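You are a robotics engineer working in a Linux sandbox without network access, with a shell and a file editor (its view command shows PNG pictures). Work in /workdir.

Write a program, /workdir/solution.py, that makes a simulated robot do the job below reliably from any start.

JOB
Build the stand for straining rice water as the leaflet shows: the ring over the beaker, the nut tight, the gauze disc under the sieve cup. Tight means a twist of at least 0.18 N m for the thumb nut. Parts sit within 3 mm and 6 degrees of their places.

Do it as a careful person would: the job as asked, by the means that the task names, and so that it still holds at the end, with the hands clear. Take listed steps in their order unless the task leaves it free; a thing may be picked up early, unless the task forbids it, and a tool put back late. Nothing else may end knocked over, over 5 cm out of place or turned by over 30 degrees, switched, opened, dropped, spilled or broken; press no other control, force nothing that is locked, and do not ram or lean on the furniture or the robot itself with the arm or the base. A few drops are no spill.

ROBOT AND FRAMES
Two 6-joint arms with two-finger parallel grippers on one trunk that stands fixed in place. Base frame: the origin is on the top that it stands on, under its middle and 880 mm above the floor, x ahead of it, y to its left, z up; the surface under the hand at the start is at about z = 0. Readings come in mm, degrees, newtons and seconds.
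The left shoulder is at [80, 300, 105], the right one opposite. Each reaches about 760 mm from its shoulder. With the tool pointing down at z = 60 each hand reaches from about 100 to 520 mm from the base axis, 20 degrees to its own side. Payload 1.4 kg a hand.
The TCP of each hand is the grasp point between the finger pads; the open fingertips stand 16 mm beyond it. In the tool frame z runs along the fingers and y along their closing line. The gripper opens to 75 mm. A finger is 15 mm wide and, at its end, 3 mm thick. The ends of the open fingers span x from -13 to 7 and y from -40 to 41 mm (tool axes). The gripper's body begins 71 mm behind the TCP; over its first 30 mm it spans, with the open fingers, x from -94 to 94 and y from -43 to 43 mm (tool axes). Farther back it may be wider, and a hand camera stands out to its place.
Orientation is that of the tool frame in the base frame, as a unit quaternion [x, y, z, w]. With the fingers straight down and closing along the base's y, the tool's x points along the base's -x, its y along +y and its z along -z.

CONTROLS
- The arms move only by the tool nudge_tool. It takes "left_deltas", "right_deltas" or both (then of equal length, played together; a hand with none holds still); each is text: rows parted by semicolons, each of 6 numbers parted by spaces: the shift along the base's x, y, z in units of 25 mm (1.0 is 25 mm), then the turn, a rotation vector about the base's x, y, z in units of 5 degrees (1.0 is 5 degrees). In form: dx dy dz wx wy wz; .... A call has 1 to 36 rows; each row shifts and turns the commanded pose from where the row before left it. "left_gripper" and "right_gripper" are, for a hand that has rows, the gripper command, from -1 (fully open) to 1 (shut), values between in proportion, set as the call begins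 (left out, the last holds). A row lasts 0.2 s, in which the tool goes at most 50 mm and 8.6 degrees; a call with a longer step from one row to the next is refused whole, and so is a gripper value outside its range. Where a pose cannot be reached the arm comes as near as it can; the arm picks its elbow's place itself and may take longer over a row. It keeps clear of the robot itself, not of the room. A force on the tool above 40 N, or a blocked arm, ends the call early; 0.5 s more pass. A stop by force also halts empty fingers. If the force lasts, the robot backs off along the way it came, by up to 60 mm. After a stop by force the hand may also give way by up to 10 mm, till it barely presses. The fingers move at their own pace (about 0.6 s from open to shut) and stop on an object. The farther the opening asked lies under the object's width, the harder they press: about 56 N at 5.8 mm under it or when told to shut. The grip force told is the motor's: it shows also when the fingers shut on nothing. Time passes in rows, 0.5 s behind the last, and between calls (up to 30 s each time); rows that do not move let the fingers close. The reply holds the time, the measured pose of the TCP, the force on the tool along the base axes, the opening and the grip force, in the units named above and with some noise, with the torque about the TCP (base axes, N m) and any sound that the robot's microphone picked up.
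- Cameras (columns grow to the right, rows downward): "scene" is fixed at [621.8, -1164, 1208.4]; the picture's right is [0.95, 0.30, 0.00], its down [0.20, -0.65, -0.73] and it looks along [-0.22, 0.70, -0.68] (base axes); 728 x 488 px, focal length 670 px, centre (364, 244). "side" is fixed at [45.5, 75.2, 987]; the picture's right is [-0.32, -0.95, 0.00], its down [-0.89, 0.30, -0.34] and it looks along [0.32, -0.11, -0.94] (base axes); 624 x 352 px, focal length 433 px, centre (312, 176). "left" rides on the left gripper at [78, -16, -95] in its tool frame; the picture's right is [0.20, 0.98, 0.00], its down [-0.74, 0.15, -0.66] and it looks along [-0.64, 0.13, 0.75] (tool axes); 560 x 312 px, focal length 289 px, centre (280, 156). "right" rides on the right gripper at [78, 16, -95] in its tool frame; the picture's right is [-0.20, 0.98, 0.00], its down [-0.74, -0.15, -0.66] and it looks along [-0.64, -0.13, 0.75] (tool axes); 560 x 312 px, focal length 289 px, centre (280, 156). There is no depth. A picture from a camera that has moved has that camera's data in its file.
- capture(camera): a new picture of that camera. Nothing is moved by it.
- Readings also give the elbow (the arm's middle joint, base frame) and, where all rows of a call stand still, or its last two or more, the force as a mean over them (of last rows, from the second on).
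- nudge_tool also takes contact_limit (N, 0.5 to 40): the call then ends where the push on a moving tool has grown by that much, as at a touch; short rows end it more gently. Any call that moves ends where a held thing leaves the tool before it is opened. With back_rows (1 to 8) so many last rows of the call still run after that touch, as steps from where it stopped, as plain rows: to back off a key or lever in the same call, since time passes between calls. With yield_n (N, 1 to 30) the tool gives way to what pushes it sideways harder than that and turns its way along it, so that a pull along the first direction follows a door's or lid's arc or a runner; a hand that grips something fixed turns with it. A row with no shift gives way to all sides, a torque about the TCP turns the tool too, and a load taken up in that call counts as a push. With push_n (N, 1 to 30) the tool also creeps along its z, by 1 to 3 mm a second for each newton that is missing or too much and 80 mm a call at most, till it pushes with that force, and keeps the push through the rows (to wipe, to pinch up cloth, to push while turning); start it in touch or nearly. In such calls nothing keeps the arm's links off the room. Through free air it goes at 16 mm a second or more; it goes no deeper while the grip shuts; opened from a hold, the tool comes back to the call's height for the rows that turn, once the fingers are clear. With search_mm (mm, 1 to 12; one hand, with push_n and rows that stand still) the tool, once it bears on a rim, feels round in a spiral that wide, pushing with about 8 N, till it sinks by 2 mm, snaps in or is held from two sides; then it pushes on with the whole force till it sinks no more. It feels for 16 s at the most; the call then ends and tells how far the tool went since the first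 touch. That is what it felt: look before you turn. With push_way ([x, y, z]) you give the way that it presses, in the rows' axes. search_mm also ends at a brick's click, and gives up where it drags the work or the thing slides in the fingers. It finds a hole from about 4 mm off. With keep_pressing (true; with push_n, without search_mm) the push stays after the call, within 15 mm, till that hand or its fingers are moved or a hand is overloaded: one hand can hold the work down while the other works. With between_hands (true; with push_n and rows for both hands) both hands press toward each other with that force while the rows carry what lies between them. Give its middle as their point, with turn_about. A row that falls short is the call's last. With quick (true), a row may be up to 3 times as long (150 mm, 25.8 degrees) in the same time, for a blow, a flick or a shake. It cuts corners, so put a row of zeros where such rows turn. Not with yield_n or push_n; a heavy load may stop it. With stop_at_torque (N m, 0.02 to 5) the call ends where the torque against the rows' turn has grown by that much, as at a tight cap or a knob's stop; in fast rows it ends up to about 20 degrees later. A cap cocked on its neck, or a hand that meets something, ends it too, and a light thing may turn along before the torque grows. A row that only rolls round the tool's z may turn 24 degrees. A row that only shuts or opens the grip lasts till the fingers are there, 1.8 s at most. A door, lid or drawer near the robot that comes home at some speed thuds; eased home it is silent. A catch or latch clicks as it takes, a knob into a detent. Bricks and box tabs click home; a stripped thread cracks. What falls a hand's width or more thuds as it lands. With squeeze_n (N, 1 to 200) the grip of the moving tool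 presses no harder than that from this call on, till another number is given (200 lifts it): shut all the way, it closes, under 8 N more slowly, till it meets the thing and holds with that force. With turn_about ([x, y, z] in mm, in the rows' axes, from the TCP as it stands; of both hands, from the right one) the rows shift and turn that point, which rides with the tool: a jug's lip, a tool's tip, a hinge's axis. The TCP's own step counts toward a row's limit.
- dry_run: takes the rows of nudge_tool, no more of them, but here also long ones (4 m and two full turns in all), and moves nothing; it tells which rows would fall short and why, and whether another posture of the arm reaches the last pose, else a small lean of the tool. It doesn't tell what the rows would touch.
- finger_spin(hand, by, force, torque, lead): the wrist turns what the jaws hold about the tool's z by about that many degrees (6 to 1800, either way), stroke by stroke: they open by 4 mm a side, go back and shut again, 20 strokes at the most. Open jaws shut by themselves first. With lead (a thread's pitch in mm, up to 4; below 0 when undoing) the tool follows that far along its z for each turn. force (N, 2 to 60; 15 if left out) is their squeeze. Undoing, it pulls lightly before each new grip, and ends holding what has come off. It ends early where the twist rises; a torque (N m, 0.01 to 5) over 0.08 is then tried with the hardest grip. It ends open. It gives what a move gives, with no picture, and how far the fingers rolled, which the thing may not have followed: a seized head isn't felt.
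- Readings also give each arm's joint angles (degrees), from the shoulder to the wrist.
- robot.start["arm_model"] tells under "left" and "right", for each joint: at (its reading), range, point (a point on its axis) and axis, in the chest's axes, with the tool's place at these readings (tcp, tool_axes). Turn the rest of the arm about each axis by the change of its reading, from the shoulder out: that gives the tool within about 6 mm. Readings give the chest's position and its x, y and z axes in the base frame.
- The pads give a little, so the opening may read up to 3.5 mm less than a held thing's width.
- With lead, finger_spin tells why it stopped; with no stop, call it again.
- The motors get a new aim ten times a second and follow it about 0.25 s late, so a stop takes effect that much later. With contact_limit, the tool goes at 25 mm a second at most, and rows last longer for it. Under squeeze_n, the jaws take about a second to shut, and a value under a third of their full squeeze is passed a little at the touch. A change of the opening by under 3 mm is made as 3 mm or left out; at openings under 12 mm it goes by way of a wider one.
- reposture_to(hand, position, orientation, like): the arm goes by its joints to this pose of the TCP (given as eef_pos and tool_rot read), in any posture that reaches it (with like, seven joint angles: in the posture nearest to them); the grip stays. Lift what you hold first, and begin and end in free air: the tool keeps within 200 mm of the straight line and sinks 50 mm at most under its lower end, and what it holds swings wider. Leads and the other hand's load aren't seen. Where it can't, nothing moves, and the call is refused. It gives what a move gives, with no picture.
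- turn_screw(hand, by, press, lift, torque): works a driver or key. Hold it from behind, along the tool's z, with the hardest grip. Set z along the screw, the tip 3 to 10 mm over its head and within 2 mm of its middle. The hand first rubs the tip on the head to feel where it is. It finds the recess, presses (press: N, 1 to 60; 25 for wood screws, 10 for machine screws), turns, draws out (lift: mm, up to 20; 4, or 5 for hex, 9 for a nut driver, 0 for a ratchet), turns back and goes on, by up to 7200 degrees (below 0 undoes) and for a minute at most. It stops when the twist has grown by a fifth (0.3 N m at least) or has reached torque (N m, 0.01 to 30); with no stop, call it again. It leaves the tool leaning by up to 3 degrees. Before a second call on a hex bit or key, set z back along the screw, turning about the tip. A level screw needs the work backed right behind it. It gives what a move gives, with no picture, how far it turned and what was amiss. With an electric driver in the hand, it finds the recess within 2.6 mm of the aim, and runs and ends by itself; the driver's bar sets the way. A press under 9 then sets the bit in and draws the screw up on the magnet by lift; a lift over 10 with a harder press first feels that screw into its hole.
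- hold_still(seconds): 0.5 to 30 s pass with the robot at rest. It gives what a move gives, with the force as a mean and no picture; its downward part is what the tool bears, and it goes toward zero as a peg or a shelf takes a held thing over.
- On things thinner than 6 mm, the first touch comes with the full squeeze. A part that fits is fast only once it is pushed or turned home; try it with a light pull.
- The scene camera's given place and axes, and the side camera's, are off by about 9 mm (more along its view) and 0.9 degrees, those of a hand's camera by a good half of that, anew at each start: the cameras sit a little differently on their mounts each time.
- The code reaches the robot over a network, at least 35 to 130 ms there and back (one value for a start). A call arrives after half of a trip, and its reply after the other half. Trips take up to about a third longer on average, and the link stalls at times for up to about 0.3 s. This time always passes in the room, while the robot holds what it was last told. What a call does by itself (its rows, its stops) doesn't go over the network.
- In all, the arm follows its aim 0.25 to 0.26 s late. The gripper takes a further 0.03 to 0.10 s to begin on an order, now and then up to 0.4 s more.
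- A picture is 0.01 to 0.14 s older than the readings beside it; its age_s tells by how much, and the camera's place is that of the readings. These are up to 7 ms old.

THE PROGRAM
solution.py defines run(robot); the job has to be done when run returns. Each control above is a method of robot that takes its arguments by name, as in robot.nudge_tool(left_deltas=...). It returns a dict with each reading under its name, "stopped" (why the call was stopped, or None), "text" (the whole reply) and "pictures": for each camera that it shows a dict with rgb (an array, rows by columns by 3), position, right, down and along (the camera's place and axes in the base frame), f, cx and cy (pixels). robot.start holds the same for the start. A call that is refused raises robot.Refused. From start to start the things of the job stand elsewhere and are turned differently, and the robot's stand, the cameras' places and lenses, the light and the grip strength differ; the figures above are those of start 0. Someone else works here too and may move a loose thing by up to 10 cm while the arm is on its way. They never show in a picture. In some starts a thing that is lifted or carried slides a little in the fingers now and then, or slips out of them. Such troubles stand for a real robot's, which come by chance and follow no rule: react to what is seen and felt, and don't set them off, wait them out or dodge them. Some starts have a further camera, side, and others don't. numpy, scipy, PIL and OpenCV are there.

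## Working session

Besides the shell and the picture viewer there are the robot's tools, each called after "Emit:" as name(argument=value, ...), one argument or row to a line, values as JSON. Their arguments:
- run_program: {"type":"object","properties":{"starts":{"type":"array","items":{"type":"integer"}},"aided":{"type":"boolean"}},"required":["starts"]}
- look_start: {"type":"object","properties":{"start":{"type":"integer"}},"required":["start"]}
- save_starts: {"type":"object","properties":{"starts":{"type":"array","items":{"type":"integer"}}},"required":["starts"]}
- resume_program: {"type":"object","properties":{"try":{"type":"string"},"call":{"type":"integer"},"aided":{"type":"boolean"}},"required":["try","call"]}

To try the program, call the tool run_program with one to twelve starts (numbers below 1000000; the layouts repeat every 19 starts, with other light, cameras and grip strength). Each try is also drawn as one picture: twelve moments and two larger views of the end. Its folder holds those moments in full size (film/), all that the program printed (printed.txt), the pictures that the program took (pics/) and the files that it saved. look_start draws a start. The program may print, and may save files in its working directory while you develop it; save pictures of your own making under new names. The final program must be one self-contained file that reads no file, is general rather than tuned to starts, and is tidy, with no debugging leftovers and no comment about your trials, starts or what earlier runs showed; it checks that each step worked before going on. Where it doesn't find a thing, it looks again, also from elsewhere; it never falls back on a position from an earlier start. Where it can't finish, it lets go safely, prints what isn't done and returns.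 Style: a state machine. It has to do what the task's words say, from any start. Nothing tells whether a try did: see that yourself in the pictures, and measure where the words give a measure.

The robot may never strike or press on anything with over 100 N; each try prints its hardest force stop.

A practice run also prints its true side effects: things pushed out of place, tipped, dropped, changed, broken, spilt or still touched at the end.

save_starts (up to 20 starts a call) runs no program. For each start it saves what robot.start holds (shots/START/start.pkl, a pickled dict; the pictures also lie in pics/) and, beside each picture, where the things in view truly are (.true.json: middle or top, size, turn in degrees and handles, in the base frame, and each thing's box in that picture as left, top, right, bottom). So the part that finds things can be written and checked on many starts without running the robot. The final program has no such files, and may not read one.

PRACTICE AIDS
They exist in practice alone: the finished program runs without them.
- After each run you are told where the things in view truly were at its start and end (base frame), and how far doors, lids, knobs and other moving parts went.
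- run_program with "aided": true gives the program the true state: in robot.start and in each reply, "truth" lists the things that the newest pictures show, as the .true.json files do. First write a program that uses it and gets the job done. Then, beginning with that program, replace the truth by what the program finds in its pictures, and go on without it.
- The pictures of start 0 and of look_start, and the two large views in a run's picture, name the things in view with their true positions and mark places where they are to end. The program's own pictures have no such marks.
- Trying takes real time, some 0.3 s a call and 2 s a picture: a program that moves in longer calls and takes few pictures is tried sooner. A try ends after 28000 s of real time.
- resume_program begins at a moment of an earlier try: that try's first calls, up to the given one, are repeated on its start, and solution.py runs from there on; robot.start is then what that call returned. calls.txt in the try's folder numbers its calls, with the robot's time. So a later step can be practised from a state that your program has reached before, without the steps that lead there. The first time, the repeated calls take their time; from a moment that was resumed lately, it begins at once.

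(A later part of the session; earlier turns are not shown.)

View /workdir/v/a.png

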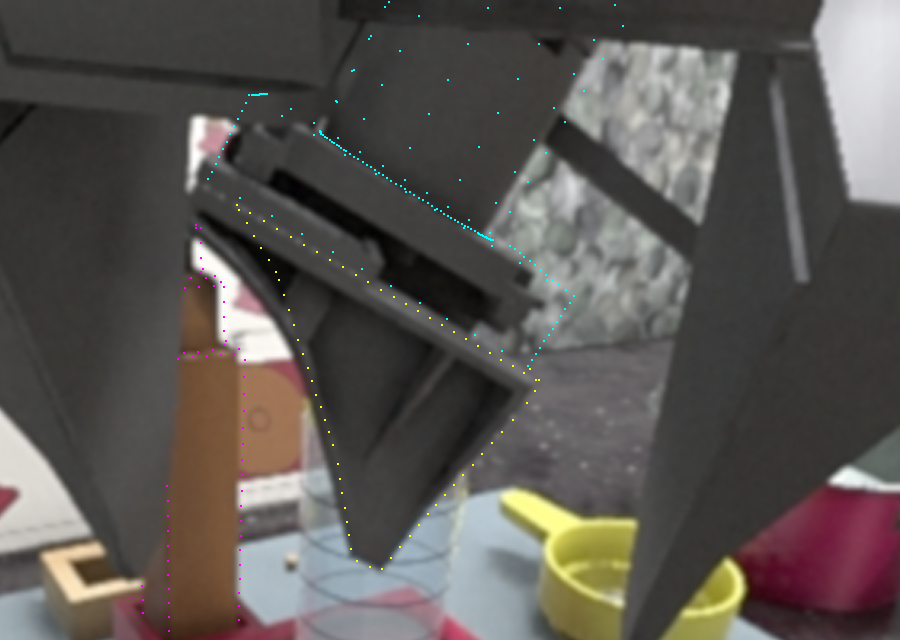

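```bash
cd /workdir && wc -l src/* && cat src/10_geometry* src/20_things*
```

```text
   226 src/10_geometry.py
   191 src/20_things.py
   228 src/30_arm.py
   162 src/40_view.py
   253 src/45_eyes.py
   266 src/50_plan.py
   228 src/60_move.py
   466 src/70_job.py
  2020 total
"""Builds the stand for straining rice water.

Lengths are in mm, angles in degrees. All planning is done in the frame of the parts board. A Kalman filter
fits outline models to the hand cameras' pictures and so tracks the parts and the errors of the arms. A state
machine takes the parts in the leaflet's order, and checks each step before it goes on.
"""
import contextlib
import functools
import itertools
from dataclasses import dataclass, replace

import cv2
import numpy as np
from scipy.spatial.transform import Rotation

RAD = np.pi / 180
HANDS = ('left', 'right')
OTHER = {'left': 'right', 'right': 'left'}
X, Y, Z = np.eye(3)


class Setback(Exception):
    """A step did not work; the state machine decides how to go on."""


class NoWay(Setback):
    """An arm has not got to its goal, for want of a free way."""


class Resistance(Setback):
    """A turn ended early because the twist against it rose."""


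# ---------------------------------------------------------------------------------------------------- geometry

def norm(v):
    return np.linalg.norm(v, axis=-1)


def unit(v):
    return v / np.maximum(norm(v), 1e-12)[..., None]


def ramp(value, zero, one):
    return np.clip((value - zero) / (one - zero), 0, 1)


def skew(v):
    return np.cross(np.eye(3), np.asarray(v)[..., None, :])


def turn(w):
    """Rotation matrices of rotation vectors."""
    w = np.asarray(w, float)
    angle, K = norm(w)[..., None, None] * RAD, skew(unit(w))
    return np.eye(3) + np.sin(angle) * K + (1 - np.cos(angle)) * (K @ K)


def rotvec(R):
    """Rotation vectors of rotation matrices."""
    v = np.stack([R[..., 2, 1] - R[..., 1, 2], R[..., 0, 2] - R[..., 2, 0], R[..., 1, 0] - R[..., 0, 1]], -1)
    cosine = R[..., 0, 0] + R[..., 1, 1] + R[..., 2, 2] - 1
    return unit(v) * np.arctan2(norm(v), cosine)[..., None] / RAD


def pose(p=(0, 0, 0), R=np.eye(3)):
    p, R = np.asarray(p, float), np.asarray(R, float)
    T = np.zeros(np.broadcast_shapes(p.shape[:-1], R.shape[:-2]) + (4, 4))
    T[..., :3, :3], T[..., :3, 3], T[..., 3, 3] = R, p, 1
    return T


def yawed(angle, p=(0, 0, 0)):
    return pose(p, turn(np.multiply.outer(angle, Z)))


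def origin(T):
    return T[..., :3, 3]


def axes(T):
    return T[..., :3, :3]


def inverse(T):
    R = np.swapaxes(axes(T), -1, -2)
    return pose(-(R @ origin(T)[..., None])[..., 0], R)


def place(T, points):
    """Carries one point or a list of points by each of the poses T."""
    points = np.asarray(points, float)
    if points.ndim == 1:
        return axes(T) @ points + origin(T)
    return points @ np.swapaxes(axes(T), -1, -2) + origin(T)[..., None, :]


def moved(T, step):
    """Shifts T and turns it about its own origin, both along the outer axes."""
    return pose(origin(T) + step[..., :3], turn(step[..., 3:]) @ axes(T))


def gap(A, B):
    """The step that moves A to B."""
    return np.concatenate([origin(B) - origin(A), rotvec(axes(B) @ np.swapaxes(axes(A), -1, -2))], -1)


def between(A, B, count):
    """Poses on the straight way from A to B, without A."""
    return moved(A, np.outer(np.arange(1, count + 1) / count, gap(A, B)))


def tilt(T):
    return np.arccos(np.clip(T[..., 2, 2], -1, 1)) / RAD


def heading(T):
    return np.arctan2(T[..., 1, 0] - T[..., 0, 1], T[..., 0, 0] + T[..., 1, 1]) / RAD


def bearing(tool):
    """The way that a tool leans, or would lean, seen from above."""
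    return np.arctan2(-tool[..., 0, 1], tool[..., 1, 1]) / RAD


def wrap(angle, period=360):
    return (angle + period / 2) % period - period / 2


def aim(yaw, pitch):
    """Tool axes with the fingers pointing down, leaning by pitch toward the bearing yaw."""
    return turn(np.multiply.outer(yaw, Z)) @ turn(np.multiply.outer(pitch, -Y)) @ np.diag([-1., 1., -1.])


def grid(*ranges):
    return np.array(list(itertools.product(*ranges)), float)


def circle(radius, z, count=16, at=(0, 0)):
    a = (np.arange(count) + .5) * 2 * np.pi / count
    return np.c_[at[0] + radius * np.cos(a), at[1] + radius * np.sin(a), np.full(count, z)]


def lathe(profile, at=(0, 0), sides=48):
    """Solid of (radius, z) pairs; with four sides it is square, and the radius is half its width."""
    scale = np.sqrt(2) if sides == 4 else 1.001
    return np.array([circle(r * scale, z, sides, at) for r, z in profile])


def loft(outlines):
    """Closed solid through counterclockwise outlines of rising z."""
    rings = np.array(outlines, float)
    ends = np.repeat(rings[[0, -1]].mean(1, keepdims=True), rings.shape[1], 1)
    return np.concatenate([ends[:1], rings, ends[1:]])


def slab(*levels):
    """Solid through rectangles (x0, x1, y0, y1, z)."""
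    return loft([[(x1, y1, z), (x0, y1, z), (x0, y0, z), (x1, y0, z)] for x0, x1, y0, y1, z in levels])


def box(x0, x1, y0, y1, z0, z1):
    return slab((x0, x1, y0, y1, z0), (x0, x1, y0, y1, z1))


class Mesh:
    """Quad mesh that gives a thing's outline in a picture and tells what it hides."""

    def __init__(self, *solids):
        corners, quads, edges = [], [], []
        for solid in solids:
            rows, sides = solid.shape[:2]
            v = sum(map(len, corners)) + np.arange(rows * sides).reshape(rows, sides)
            q = sum(map(len, quads)) + np.arange((rows - 1) * sides).reshape(rows - 1, sides)
            w = np.roll(v, -1, 1)
            corners.append(solid.reshape(-1, 3))
            quads.append(np.stack([v[:-1], w[:-1], w[1:], v[1:]], -1).reshape(-1, 4))
            edges.append(np.stack([v[1:-1], w[1:-1], q[:-1], q[1:]], -1).reshape(-1, 4))
            edges.append(np.stack([v[:-1], v[1:], q, np.roll(q, 1, 1)], -1).reshape(-1, 4))
        self.corners, self.quads, self.edges = np.vstack(corners), np.vstack(quads), np.vstack(edges)
        c = self.corners[self.quads]
        cross = np.cross(c[:, 2] - c[:, 0], c[:, 3] - c[:, 1])
        self.normals, self.middles = unit(cross), c.mean(1)
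        self.sharp = (self.normals[self.edges[:, 2]] * self.normals[self.edges[:, 3]]).sum(1) < .88
        self.centre = (self.corners.min(0) + self.corners.max(0)) / 2
        self.radius = norm(self.corners - self.centre).max()
        rng = np.random.default_rng(0)
        picked = rng.choice(len(c), 96, p=norm(cross) / norm(cross).sum())
        self.samples = (c[picked] * rng.dirichlet(np.ones(4) / 2, 96)[..., None]).sum(1)

    def outline(self, eye):
        """Ends of the silhouette and crease edges seen from eye, and which of them are silhouettes."""
        front = ((eye - self.middles) * self.normals).sum(1) > 0
        a, b = front[self.edges[:, 2]], front[self.edges[:, 3]]
        use = (a != b) | (a & b & self.sharp)
        ends = np.where(a[use, None], self.edges[use, :2], self.edges[use, 1::-1])
        return self.corners[ends[:, 0]], self.corners[ends[:, 1]], (a != b)[use]


@dataclass
class Block:
    """Box for collision checks."""
    low: tuple
    high: tuple

    def distance(self, points):
        d = np.maximum(np.subtract(self.low, points), points - self.high)
        return norm(np.maximum(d, 0)) + np.minimum(d.max(-1), 0)


@dataclass
class Tube:
    """Upright tube for collision checks; solid where the inner radius is negative."""
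    radii: tuple
    heights: tuple
    at: tuple = (0, 0)

    def distance(self, points):
        r, z = np.hypot(points[..., 0] - self.at[0], points[..., 1] - self.at[1]), points[..., 2]
        a = np.maximum(self.radii[0] - r, r - self.radii[1])
        b = np.maximum(self.heights[0] - z, z - self.heights[1])
        return np.hypot(np.maximum(a, 0), np.maximum(b, 0)) + np.minimum(np.maximum(a, b), 0)


def rod(radius, z0, z1, at=(0, 0)):
    return Tube((-radius, radius), (z0, z1), at)


# ------------------------------------------------------------------------------------------------------ things

BOARD_HALF, BOARD_TOP, BOARD_COLOUR = (150, 210), 12, np.array([.87, 1, 1.11])
UPRIGHT, ON_SIDE, INVERTED = turn([0, 0, 0]), turn([0, 90, 0]), turn([0, 180, 0])
BEARINGS = np.arange(0, 360, 15)


@dataclass(eq=False)
class Grip:
    """A family of ways to hold a part, in the part's frame."""
    point: tuple            # between the pads; turns with the bearing about the part's axis
    bite: float             # how far the fingertips reach beyond that point
    width: float
    opening: float
    bearings: object
    pitches: object
    cost: float = 0

    def hold(self, yaw, pitch):
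        return pose(place(yawed(yaw), self.point), aim(yaw, pitch)) @ pose((.5, 0, self.bite - FINGERTIP))


@dataclass
class Thing:
    mesh: Mesh
    colour: str
    bulk: list              # solids for collision checks
    home: object = None     # where the board holds it
    lines: object = None    # printed lines (starts, ends) by which a clear thing is seen

    def facing(self, eye):
        """Which of the printed lines are seen squarely enough to show."""
        return abs(unit(eye - self.lines[0])[:, 2]) < .85


@dataclass
class Part(Thing):
    base: str = ''          # the thing that it is put on
    seat: tuple = ()        # its place on that thing
    headings: object = ()   # the ways that it may be turned there; none for a round part
    key: float = 0          # the level of the part that meets the guide of its place
    entry: float = 0        # height over its place at which it does so
    stages: tuple = ()      # heights over its place at which it is lined up; it comes in at the first
    draw: float = 25        # how far it is lifted straight from where it lies
    slack: float = 1        # sideways error that its guide takes up with ease
    push: float = 5         # N
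    squeeze: float = 30     # N
    threaded: bool = False
    grips: tuple = ()
    rests: tuple = ()       # (axes, height of its origin) of the ways it can lie on a flat top

    def turnable(self, lie):
        """Whether it matters how the part is turned when it lies so."""
        return len(self.headings) > 0 or abs(lie[2, 2]) < .9


def hoops(*rings):
    starts = [circle(radius, z, 48) for radius, z in rings]
    return np.array([np.vstack(starts), np.vstack([np.roll(ring, -1, 0) for ring in starts])])


FIXTURES = {
    'board': Thing(Mesh(box(-150, 150, -210, 210, 0, 12)), 'slate', [Block((-150, -210, 0), (150, 210, 12))], pose()),
    'foot': Thing(
        Mesh(slab((-45, 45, -75, 75, 0), (-45, 45, -75, 75, 12.6), (-43.6, 43.6, -73.6, 73.6, 14)),
             lathe([(19, 14), (18, 14), (18, 56), (13.4, 56), (11.4, 53), (11.4, 14)], (0, 46), 4),
             lathe([(34, 14), (33, 14), (33, 22), (28.75, 22), (26.75, 19), (26.75, 14), (26, 14)], (0, -28))),
        'crimson', [Block((-45, -75, 0), (45, 75, 14)), Block((-18, 28, 0), (18, 64, 56)), rod(33, 0, 22, (0, -28))],
        pose((20, 0, 12))),
    'holder': Thing(Mesh(lathe([(20, 0), (20, 22), (12, 22), (12, 0)], sides=4)), 'wood',
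                    [Block((-20, -20, 0), (20, 20, 22))], pose((118, 40, 12))),
    'tripod': Thing(Mesh(lathe([(31, 47), (39, 47), (39, 58), (31, 58), (31, 47)])), 'wood',
                    [rod(40, 0, 58)], pose((105, 155, 12))),
    'peg': Thing(Mesh(lathe([(0, 0), (2.5, 0), (2.5, 7), (0, 7)], sides=12)), 'wood', [rod(4, 0, 7)],
                 pose((118, -45, 12))),
    'bars': Thing(Mesh(box(-11, 11, 38, 46, 0, 8), box(-37, 37, -42, -34, 0, 8)), 'wood',
                  [Block((-11, 38, 0), (11, 46, 8)), Block((-37, -42, 0), (37, -34, 8))], pose((-100, 0, 12))),
}

# Room kept free for what stands round the board: low things left and right, a shelf, the leaflet.
SURROUNDINGS = [
    (Block((-230, -520, 0), (200, -300, 95)), pose()),
    (Block((-50, -520, 0), (200, -226, 95)), pose()),
    (Block((-190, 208, 0), (0, 440, 24)), pose()),
    (Block((-150, 390, 215), (300, 700, 700)), pose()),
    (Block((0, -500, 0), (200, 500, 320)), pose((176, 0, 0), turn(28 * Y))),
]

PARTS = {
    'post': Part(
        Mesh(lathe([(0, 0), (11, 0), (11, 127), (6.75, 127), (6.75, 144), (5.5, 146), (0, 146)], sides=4),
             lathe([(2.8, 146), (2.8, 158), (0, 158)], sides=16)),
        'brown', [Block((-11, -11, 0), (11, 11, 127)), rod(8, 127, 146), rod(3, 146, 158)], pose((118, 40, 12)),
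        base='foot', seat=(0, 46, 14), headings=range(0, 360, 90), entry=42, stages=(66, 48),
        draw=40, slack=1, push=8, squeeze=45,
        grips=(Grip((0, 0, 100), 16, 22, 56, range(0, 360, 90), range(10, 70, 5)),),
        rests=((UPRIGHT, 0), (ON_SIDE, 11))),
    'beaker': Part(
        Mesh(lathe([(0, 0), (25.7, 0), (28.5, 85), (27.3, 85), (24.5, 3), (0, 3)])), 'line', [rod(28.5, 0, 85)],
        lines=hoops((26.25, 16.25), (26.75, 32.25), (27.25, 48.25), (27.75, 64.25)),
        base='foot', seat=(0, -28, 14), entry=8, stages=(32, 14), draw=30, slack=1.2, push=3, squeeze=15,
        grips=(Grip((0, 0, 62), 13, 55, 75, BEARINGS, range(10, 95, 5)),
               Grip((0, 0, 50), 13, 54, 75, BEARINGS, [*range(-115, -40, 10), *range(95, 120, 10)], 1)),
        rests=((UPRIGHT, 0), (turn([0, 88.1, 0]), 25.7))),
    'ring': Part(
        Mesh(lathe([(7, 0), (14, 0), (14, 20), (7, 20), (7, 0)], sides=4), box(-9, 9, -37.5, -13.5, 0, 10),
             lathe([(30.7, 0), (39, 0), (39, 10), (32.7, 10), (30.7, 8), (30.7, 0)], (0, -74))),
        'pale', [Block((-14, -14, 0), (14, 14, 20)), Block((-9, -40, 0), (9, 0, 10)),
                 Tube((30.7, 39), (0, 10), (0, -74))], pose((-100, 49.5, 20)),
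        base='post', seat=(0, 0, 127), headings=(0,), entry=19, stages=(50, 38, 24),
        draw=30, slack=.6, push=6, squeeze=50,
        grips=(Grip((0, 0, 17.5), 4, 28, 48, (0, 180), range(0, 60, 5)),
               Grip((0, 0, 11), 8, 28, 50, (90, 270), range(0, 60, 5))),
        rests=((UPRIGHT, 0),)),
    'nut': Part(
        Mesh(lathe([(3, 8), (3, 0), (9.7, 0), (9.7, 4), (13, 4), (13.8, 5), (13.8, 15), (13, 16), (3, 16), (3, 8)])),
        'gold', [rod(14, 0, 16)],
        base='post', seat=(0, 0, 147), entry=11, stages=(32, 16), slack=.5, push=3, squeeze=30, threaded=True,
        grips=(Grip((0, 0, 11), 5, 28, 48, BEARINGS, range(0, 95, 5)),
               Grip((0, 0, 10), 4, 28, 48, BEARINGS, [*range(-75, -40, 5), *range(105, 140, 5)], 1)),
        rests=((UPRIGHT, 0), (ON_SIDE, 13.8), (INVERTED, 16))),
    'cone': Part(
        Mesh(lathe([(0, 0), (5, 0), (6, 18), (30, 48), (30, 56), (38.8, 56), (38.8, 92), (37, 92), (37, 58.5),
                    (31, 58.5), (29, 50), (0, 20)])),
        'green', [Tube((37, 38.8), (56, 92)), rod(38.8, 56, 58.5), rod(30, 36, 56), rod(14, 0, 36)],
        pose((105, 155, 14)),
        base='ring', seat=(0, -74, -46), key=48, entry=8, stages=(72, 30, 14),
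        draw=70, slack=1.2, push=3, squeeze=25,
        grips=tuple(Grip((0, side * 37.7, 84), 9, 2, 26, BEARINGS, range(10, 65, 5)) for side in (1, -1)),
        rests=((INVERTED, 92),)),
    'disc': Part(
        Mesh(lathe([(0, 0), (34.4, 0), (34.4, 4.7), (28.8, 4.7), (28.8, 1), (6, 1), (6, 18), (0, 18)])),
        'pale', [rod(34.4, 0, 4.5), rod(6, 0, 18)],
        base='cone', seat=(0, 0, 58.5), entry=33.5, stages=(54, 39), slack=1.2, push=1.5, squeeze=25,
        grips=(Grip((0, 0, 13.5), 5, 12, 30, BEARINGS, range(0, 50, 5)),),
        rests=((UPRIGHT, 0),)),
    'cup': Part(
        Mesh(lathe([(0, 0), (33, 0), (36, 4), (36, 12), (41.3, 12), (41.3, 34), (38.8, 34), (38.8, 14.25),
                    (31.5, 14.25), (31.5, 2), (0, 2)]),
             loft([[(85.5, 5.4, z), (76, 10.5, z), (40, 10.5, z), (40, -10.5, z), (76, -10.5, z), (85.5, -5.4, z)]
                   for z in (25.5, 30.8)])),
        'yellow', [Tube((38.8, 41.3), (12, 34)), rod(38, 0, 14.3), Block((40, -10.5, 25), (85.5, 10.5, 31))],
        base='cone', seat=(0, 0, 80), headings=(-90,), entry=12, stages=(34, 17),
        slack=1, push=4, squeeze=35,
        grips=tuple(Grip((0, side * 39.9, 27), 8, 2.5, 26, BEARINGS, range(0, 65, 5)) for side in (1, -1)),
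        rests=((UPRIGHT, 0),)),
    'lid': Part(
        Mesh(lathe([(0, 0), (35, 0), (38, 3), (38, 7), (43, 7), (43, 10.7), (7.9, 12.7), (7.9, 31), (0, 31)])),
        'brown', [rod(43, 0, 12.7), rod(7.9, 0, 31)],
        base='cup', seat=(0, 0, 27), entry=7, stages=(28, 12), slack=1, push=4, squeeze=30,
        grips=(Grip((0, 0, 24), 8, 16, 40, BEARINGS, range(0, 65, 5)),),
        rests=((UPRIGHT, 0),)),
}
THINGS = {**FIXTURES, **PARTS}


def over_board(points, margin=0):
    return (abs(points[..., :2]) < np.add(BOARD_HALF, margin)).all(-1)


# ----------------------------------------------------------------------------------------------------- gripper

FINGERTIP = 16
# sections of a finger: z, least and greatest x, inner and outer y from the pad
FINGER = np.array([(-63, -83, 7, 4.3, 24.3), (-53, -67, 7.2, 3.6, 22.6), (-12.7, -27, 7, 0, 6.4),
                   (FINGERTIP, -5, 4.7, 0, 3.2)])
ROLL_AXIS = -43.5
PALM = Mesh(box(-92, 4, -44, 44, -86, -64), lathe([(0, -190), (30, -190), (30, -86), (0, -86)], (ROLL_AXIS, 0), 12))
# spheres (x, y, z, radius) round the gripper's body and the camera with its bracket
PALM_BALLS = np.vstack([grid(np.linspace(-86, -2, 7), np.linspace(-38, 38, 6), [-72], [10]),
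                        grid((-80, -8), (-30, 0, 30), [-88], [16]), grid([ROLL_AXIS], [0], (-115, -145, -175), [42]),
                        [(10, 0, -120, 28), (45, 0, -115, 30), (84, 0, -104, 40)]])
SPARE = .2      # share of their radii that the spheres can do without at a pinch


@functools.lru_cache(None)
def finger_mesh(opening):
    half = opening / 2
    return Mesh(slab(*[(x0, x1, half + y0, half + y1, z) for z, x0, x1, y0, y1 in FINGER]),
                slab(*[(x0, x1, -half - y1, -half - y0, z) for z, x0, x1, y0, y1 in FINGER]))


def finger_points(*openings):
    points = []
    for opening, z in itertools.product(openings, (-63, -48, -34, -22, -12, -3, 4, 10, FINGERTIP)):
        x0, x1, y0, y1 = (np.interp(z, FINGER[:, 0], FINGER[:, i]) for i in range(1, 5))
        points += [(x, side * (opening / 2 + y), z) for side in (1, -1)
                   for x, y in ((x0, y0), (x1, y0), (x0, y1), (x1, y1), ((x0 + x1) / 2, y1))]
    return np.array(points)
```

```bash
cd /workdir && cat src/30_arm*
```

```text
# -------------------------------------------------------------------------------------------------------- arms

# how far a command leads a joint that slides down or up its range, and what each degree of the shoulder's lean adds
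FRICTION = np.array([(.7, 1.15, 1.3, 1.45, 1, 1.05), (.55, 1.1, .9, 1.15, .8, .85)])
LOADING = np.array([0, .018, .004, 0, 0, 0])
STIFFNESS = np.array([80, 80, 80, 10, 10, 10]) * RAD      # N m a degree
PLAY, PLAY_WIDTH = np.array([.2, .03, .03, .05, .18, .1]), np.array([.22, 1, 1, 1, .7, .8])
WIDEST = 75
MOST_FOLDED = 132       # with the elbow bent farther, the hand would meet its own arm


class Chain:
    """Kinematics of an arm in the base frame, for one posture or many."""

    def __init__(self, model, chest):
        self.live = [i for i, (low, high) in enumerate(model['range']) if high > low]
        self.zero = np.array(model['at'])[self.live]
        self.low, self.high = np.array(model['range'])[self.live].T
        self.high[2] = min(self.high[2], MOST_FOLDED)
        self.points = place(chest, np.array(model['point'])[self.live])
        self.axes = unit(np.array(model['axis'])[self.live]) @ axes(chest).T
        self.end = chest @ pose(model['tcp'], Rotation.from_matrix(np.transpose(model['tool_axes'])).as_matrix())

    def links(self, joints):
        R = turn(self.axes * (joints - self.zero)[..., None])
        links = pose(self.points - (R @ self.points[..., None])[..., 0], R)
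        for i in range(1, 6):
            links[..., i, :, :] = links[..., i - 1, :, :] @ links[..., i, :, :]
        return links

    def tool(self, joints):
        return self.links(joints)[..., -1, :, :] @ self.end

    def jacobian(self, joints, point=None):
        """The tool's pose, and the shift of a point on it and its turn for one degree of each joint."""
        links = self.links(joints)
        tool = links[..., -1, :, :] @ self.end
        spins = (axes(links) @ self.axes[..., None])[..., 0]
        pivots = (axes(links) @ self.points[..., None])[..., 0] + origin(links)
        levers = (origin(tool) if point is None else point)[..., None, :] - pivots
        return tool, np.swapaxes(np.concatenate([np.cross(spins, levers) * RAD, spins], -1), -1, -2)

    def solve(self, goals, start=None):
        """Joint angles for tool poses, and by how many degrees they keep within the joints' limits."""
        joints = np.broadcast_to(self.zero if start is None else start, goals.shape[:-2] + (6,)).copy()
        weights = np.array([1, 1, 1, 3, 3, 3.])
        for _ in range(30):
            tool, J = self.jacobian(joints)
            miss, J = gap(tool, goals) * weights, J * weights[:, None]
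            if abs(miss).max() < .01:
                break
            Jt = np.swapaxes(J, -1, -2)
            step = np.linalg.solve(Jt @ J + .02 * np.eye(6), Jt @ miss[..., None])[..., 0]
            step *= 25 / np.maximum(abs(step).max(-1, keepdims=True), 25)
            joints = np.clip(joints + step, self.low - 30, self.high + 30)
        margin = np.minimum(joints - self.low, self.high - joints).min(-1)
        return joints, np.where(norm(miss) < .5, margin, -99)


class Arm:
    """The readings of an arm and what it was last told."""

    def __init__(self, hand, start):
        self.hand = hand
        chest = pose(start['chest position'], Rotation.from_matrix(np.transpose(start['chest axes'])).as_matrix())
        self.chain = Chain(start['arm_model'][hand], chest)
        self.read(start)
        self.command = self.reading.copy()
        self.way, self.rows_sent = np.zeros(6), 0
        self.sliding, self.sticking = np.ones((2, 6)), np.full((2, 6), 1.3)

    def read(self, reply):
        """Takes the joint angles from the reply, refined by its more exact tool pose."""
        hand = self.hand
        self.pose = pose(reply[hand + '_eef_pos'], Rotation.from_quat(reply[hand + '_tool_rot']).as_matrix())
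        self.posture = list(reply[hand + '_joint angles'])
        angles = np.array(self.posture)[self.chain.live]
        tool, J = self.chain.jacobian(angles)
        weights = 1 / np.array([.15, .15, .15, .07, .07, .07])
        J, miss = J * weights[:, None], gap(tool, self.pose) * weights
        self.reading = angles + np.linalg.solve(J.T @ J + np.eye(6) / .11 ** 2, J.T @ miss)
        self.width = reply[hand + '_gripper_width']
        self.wrench = np.r_[reply[hand + '_force'], reply[hand + '_wrist_torque']]

    def preload(self):
        """The side of its backlash that each motor bears on, from -1 to 1."""
        return np.tanh((self.command - self.reading) / PLAY_WIDTH)

    def lead(self, factors=1, joints=None):
        """The friction of each joint along its present way, times the factors that were learnt for that way."""
        leads = (FRICTION + LOADING * (self.reading if joints is None else joints)[1]) * factors
        return self.way * np.where(self.way > 0, leads[1], leads[0])

    def rows(self, commands):
        """The joint commands as rows for nudge_tool, each with the command that it ends on."""
        rows, last = [], self.command
        for command in np.clip(commands, self.chain.low + .5, self.chain.high - .5):
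            step = gap(*self.chain.tool(np.array([last, command])))
            count = int(max(norm(step[:3]) / 45, norm(step[3:]) / 7.8)) + 1
            joints = np.linspace(last, command, count + 1)
            tools = self.chain.tool(joints)
            for step, end in zip(gap(tools[:-1], tools[1:]) / [25, 25, 25, 5, 5, 5], joints[1:]):
                rows.append((' '.join(f'{value:.5f}' for value in step), end))
            last = command
        return rows


# ------------------------------------------------------------------------------------------------------ belief

class Belief:
    """Gaussian estimate of the robot's place, the arms' and cameras' errors and the parts' poses.

    Each variable has six numbers. A pose comes with its sensitivity: its twist for a change of the variables.
    The pose of a held part is kept relative to the tool.
    """
    SLACK = np.array([.1, .15, .18, .25, .18, .12])

    def __init__(self, arms, start):
        self.arms = arms
        names = ['base', *itertools.product(HANDS, ('offset', 'slack', 'play', 'mount')), *PARTS]
        self.slots = {name: slice(6 * i, 6 * i + 6) for i, name in enumerate(names)}
        self.size = 6 * len(names)
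        self.values, self.covariance, self.holders = {}, np.zeros((self.size, self.size)), {}
        self.seen_at = {hand: arm.reading for hand, arm in arms.items()}
        for hand, arm in arms.items():
            self.reset((hand, 'offset'), np.zeros(6), [1, 1, 1.5, 2.5, 2.5, 2.5])
            self.reset((hand, 'slack'), np.zeros(6), self.SLACK)
            self.reset((hand, 'play'), PLAY.copy(), [.1, .06, .08, .15, .12, .1])
            mount = inverse(arm.pose) @ View(start['pictures'][hand]).pose
            self.reset((hand, 'mount'), mount, [4, 4, 5, .5, .5, .5])

    def __contains__(self, name):
        return name in self.values or name in FIXTURES

    def reset(self, name, value, spread):
        slot = self.slots[name]
        self.values[name], self.covariance[slot], self.covariance[:, slot] = value, 0, 0
        self.widen(name, spread)

    def widen(self, name, spread):
        self.covariance[self.slots[name], self.slots[name]] += np.diag(np.square(spread))

    def sway(self, names, pivot, spread):
        """Allows for parts to have turned together about a point."""
        modes = np.zeros((self.size, 3))
        for name in names:
            modes[self.slots[name]] = np.vstack([-skew(origin(self.values[name]) - pivot) * RAD, np.eye(3)])
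        self.covariance += modes @ modes.T * spread ** 2

    def forget(self, name):
        self.reset(name, None, np.zeros(6))
        del self.values[name]
        self.holders.pop(name, None)

    def shift(self, step):
        for name, value in self.values.items():
            part = step[self.slots[name]]
            self.values[name] = moved(value, part) if value.ndim == 2 else value + part

    def save(self):
        return dict(self.values), self.covariance.copy()

    def restore(self, saved):
        self.values, self.covariance = dict(saved[0]), saved[1].copy()

    @contextlib.contextmanager
    def supposing(self, poses):
        """Takes parts to stand at other poses for a while."""
        values, self.values = self.values, {**self.values, **dict(poses)}
        try:
            yield
        finally:
            self.values = values

    def drift(self, hand):
        """Lets the posture-bound share of an arm's error fade and renew as far as the arm has moved."""
        travel = abs(self.arms[hand].reading - self.seen_at[hand])
        self.seen_at[hand] = self.arms[hand].reading
        keep, slot = np.exp(-(travel + travel.max()) / 120), self.slots[hand, 'slack']
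        self.values[hand, 'slack'] = self.values[hand, 'slack'] * keep
        self.covariance[slot] *= keep[:, None]
        self.covariance[:, slot] *= keep
        self.widen((hand, 'slack'), self.SLACK * np.sqrt(1 - keep ** 2) + .05 * ramp(travel, 0, .3))

    def bias(self, hand):
        return self.values[hand, 'offset'] + self.values[hand, 'slack']

    def joints(self, hand):
        arm = self.arms[hand]
        return arm.reading + self.bias(hand) - self.values[hand, 'play'] * arm.preload()

    def link(self, name, parent=None):
        outer, sensitivity = parent or (np.eye(4), np.zeros((6, self.size)))
        T, own = outer @ self.values[name], np.zeros((6, self.size))
        R = axes(outer)
        own[:, self.slots[name]] = np.block([[R, skew(origin(T)) @ R * RAD], [np.zeros((3, 3)), R * RAD]])
        return T, sensitivity + own

    def tool(self, hand):
        arm, (base, sensitivity) = self.arms[hand], self.link('base')
        tool, J = arm.chain.jacobian(self.joints(hand), origin(inverse(base)))
        J = np.vstack([axes(base) @ J[:3], axes(base) @ J[3:] * RAD])
        for kind, factor in (('offset', 1), ('slack', 1), ('play', -arm.preload())):
            sensitivity[:, self.slots[hand, kind]] = J * factor
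        return base @ tool, sensitivity

    def camera(self, hand):
        return self.link((hand, 'mount'), self.tool(hand))

    def body(self, name):
        if name in FIXTURES:
            return FIXTURES[name].home, np.zeros((6, self.size))
        if name in HANDS:
            return self.tool(name)
        return self.link(name, self.tool(self.holders[name]) if name in self.holders else None)

    def pose(self, name):
        return self.body(name)[0]

    def attach(self, name, hand):
        self.reset(name, inverse(self.pose(hand)) @ self.pose(name), [1.5, 1, 1.5, 2, 2, 2])
        self.holders[name] = hand

    def detach(self, name):
        self.reset(name, self.pose(name), [1.5, 1.5, 1.5, 2, 2, 2])
        del self.holders[name]
```

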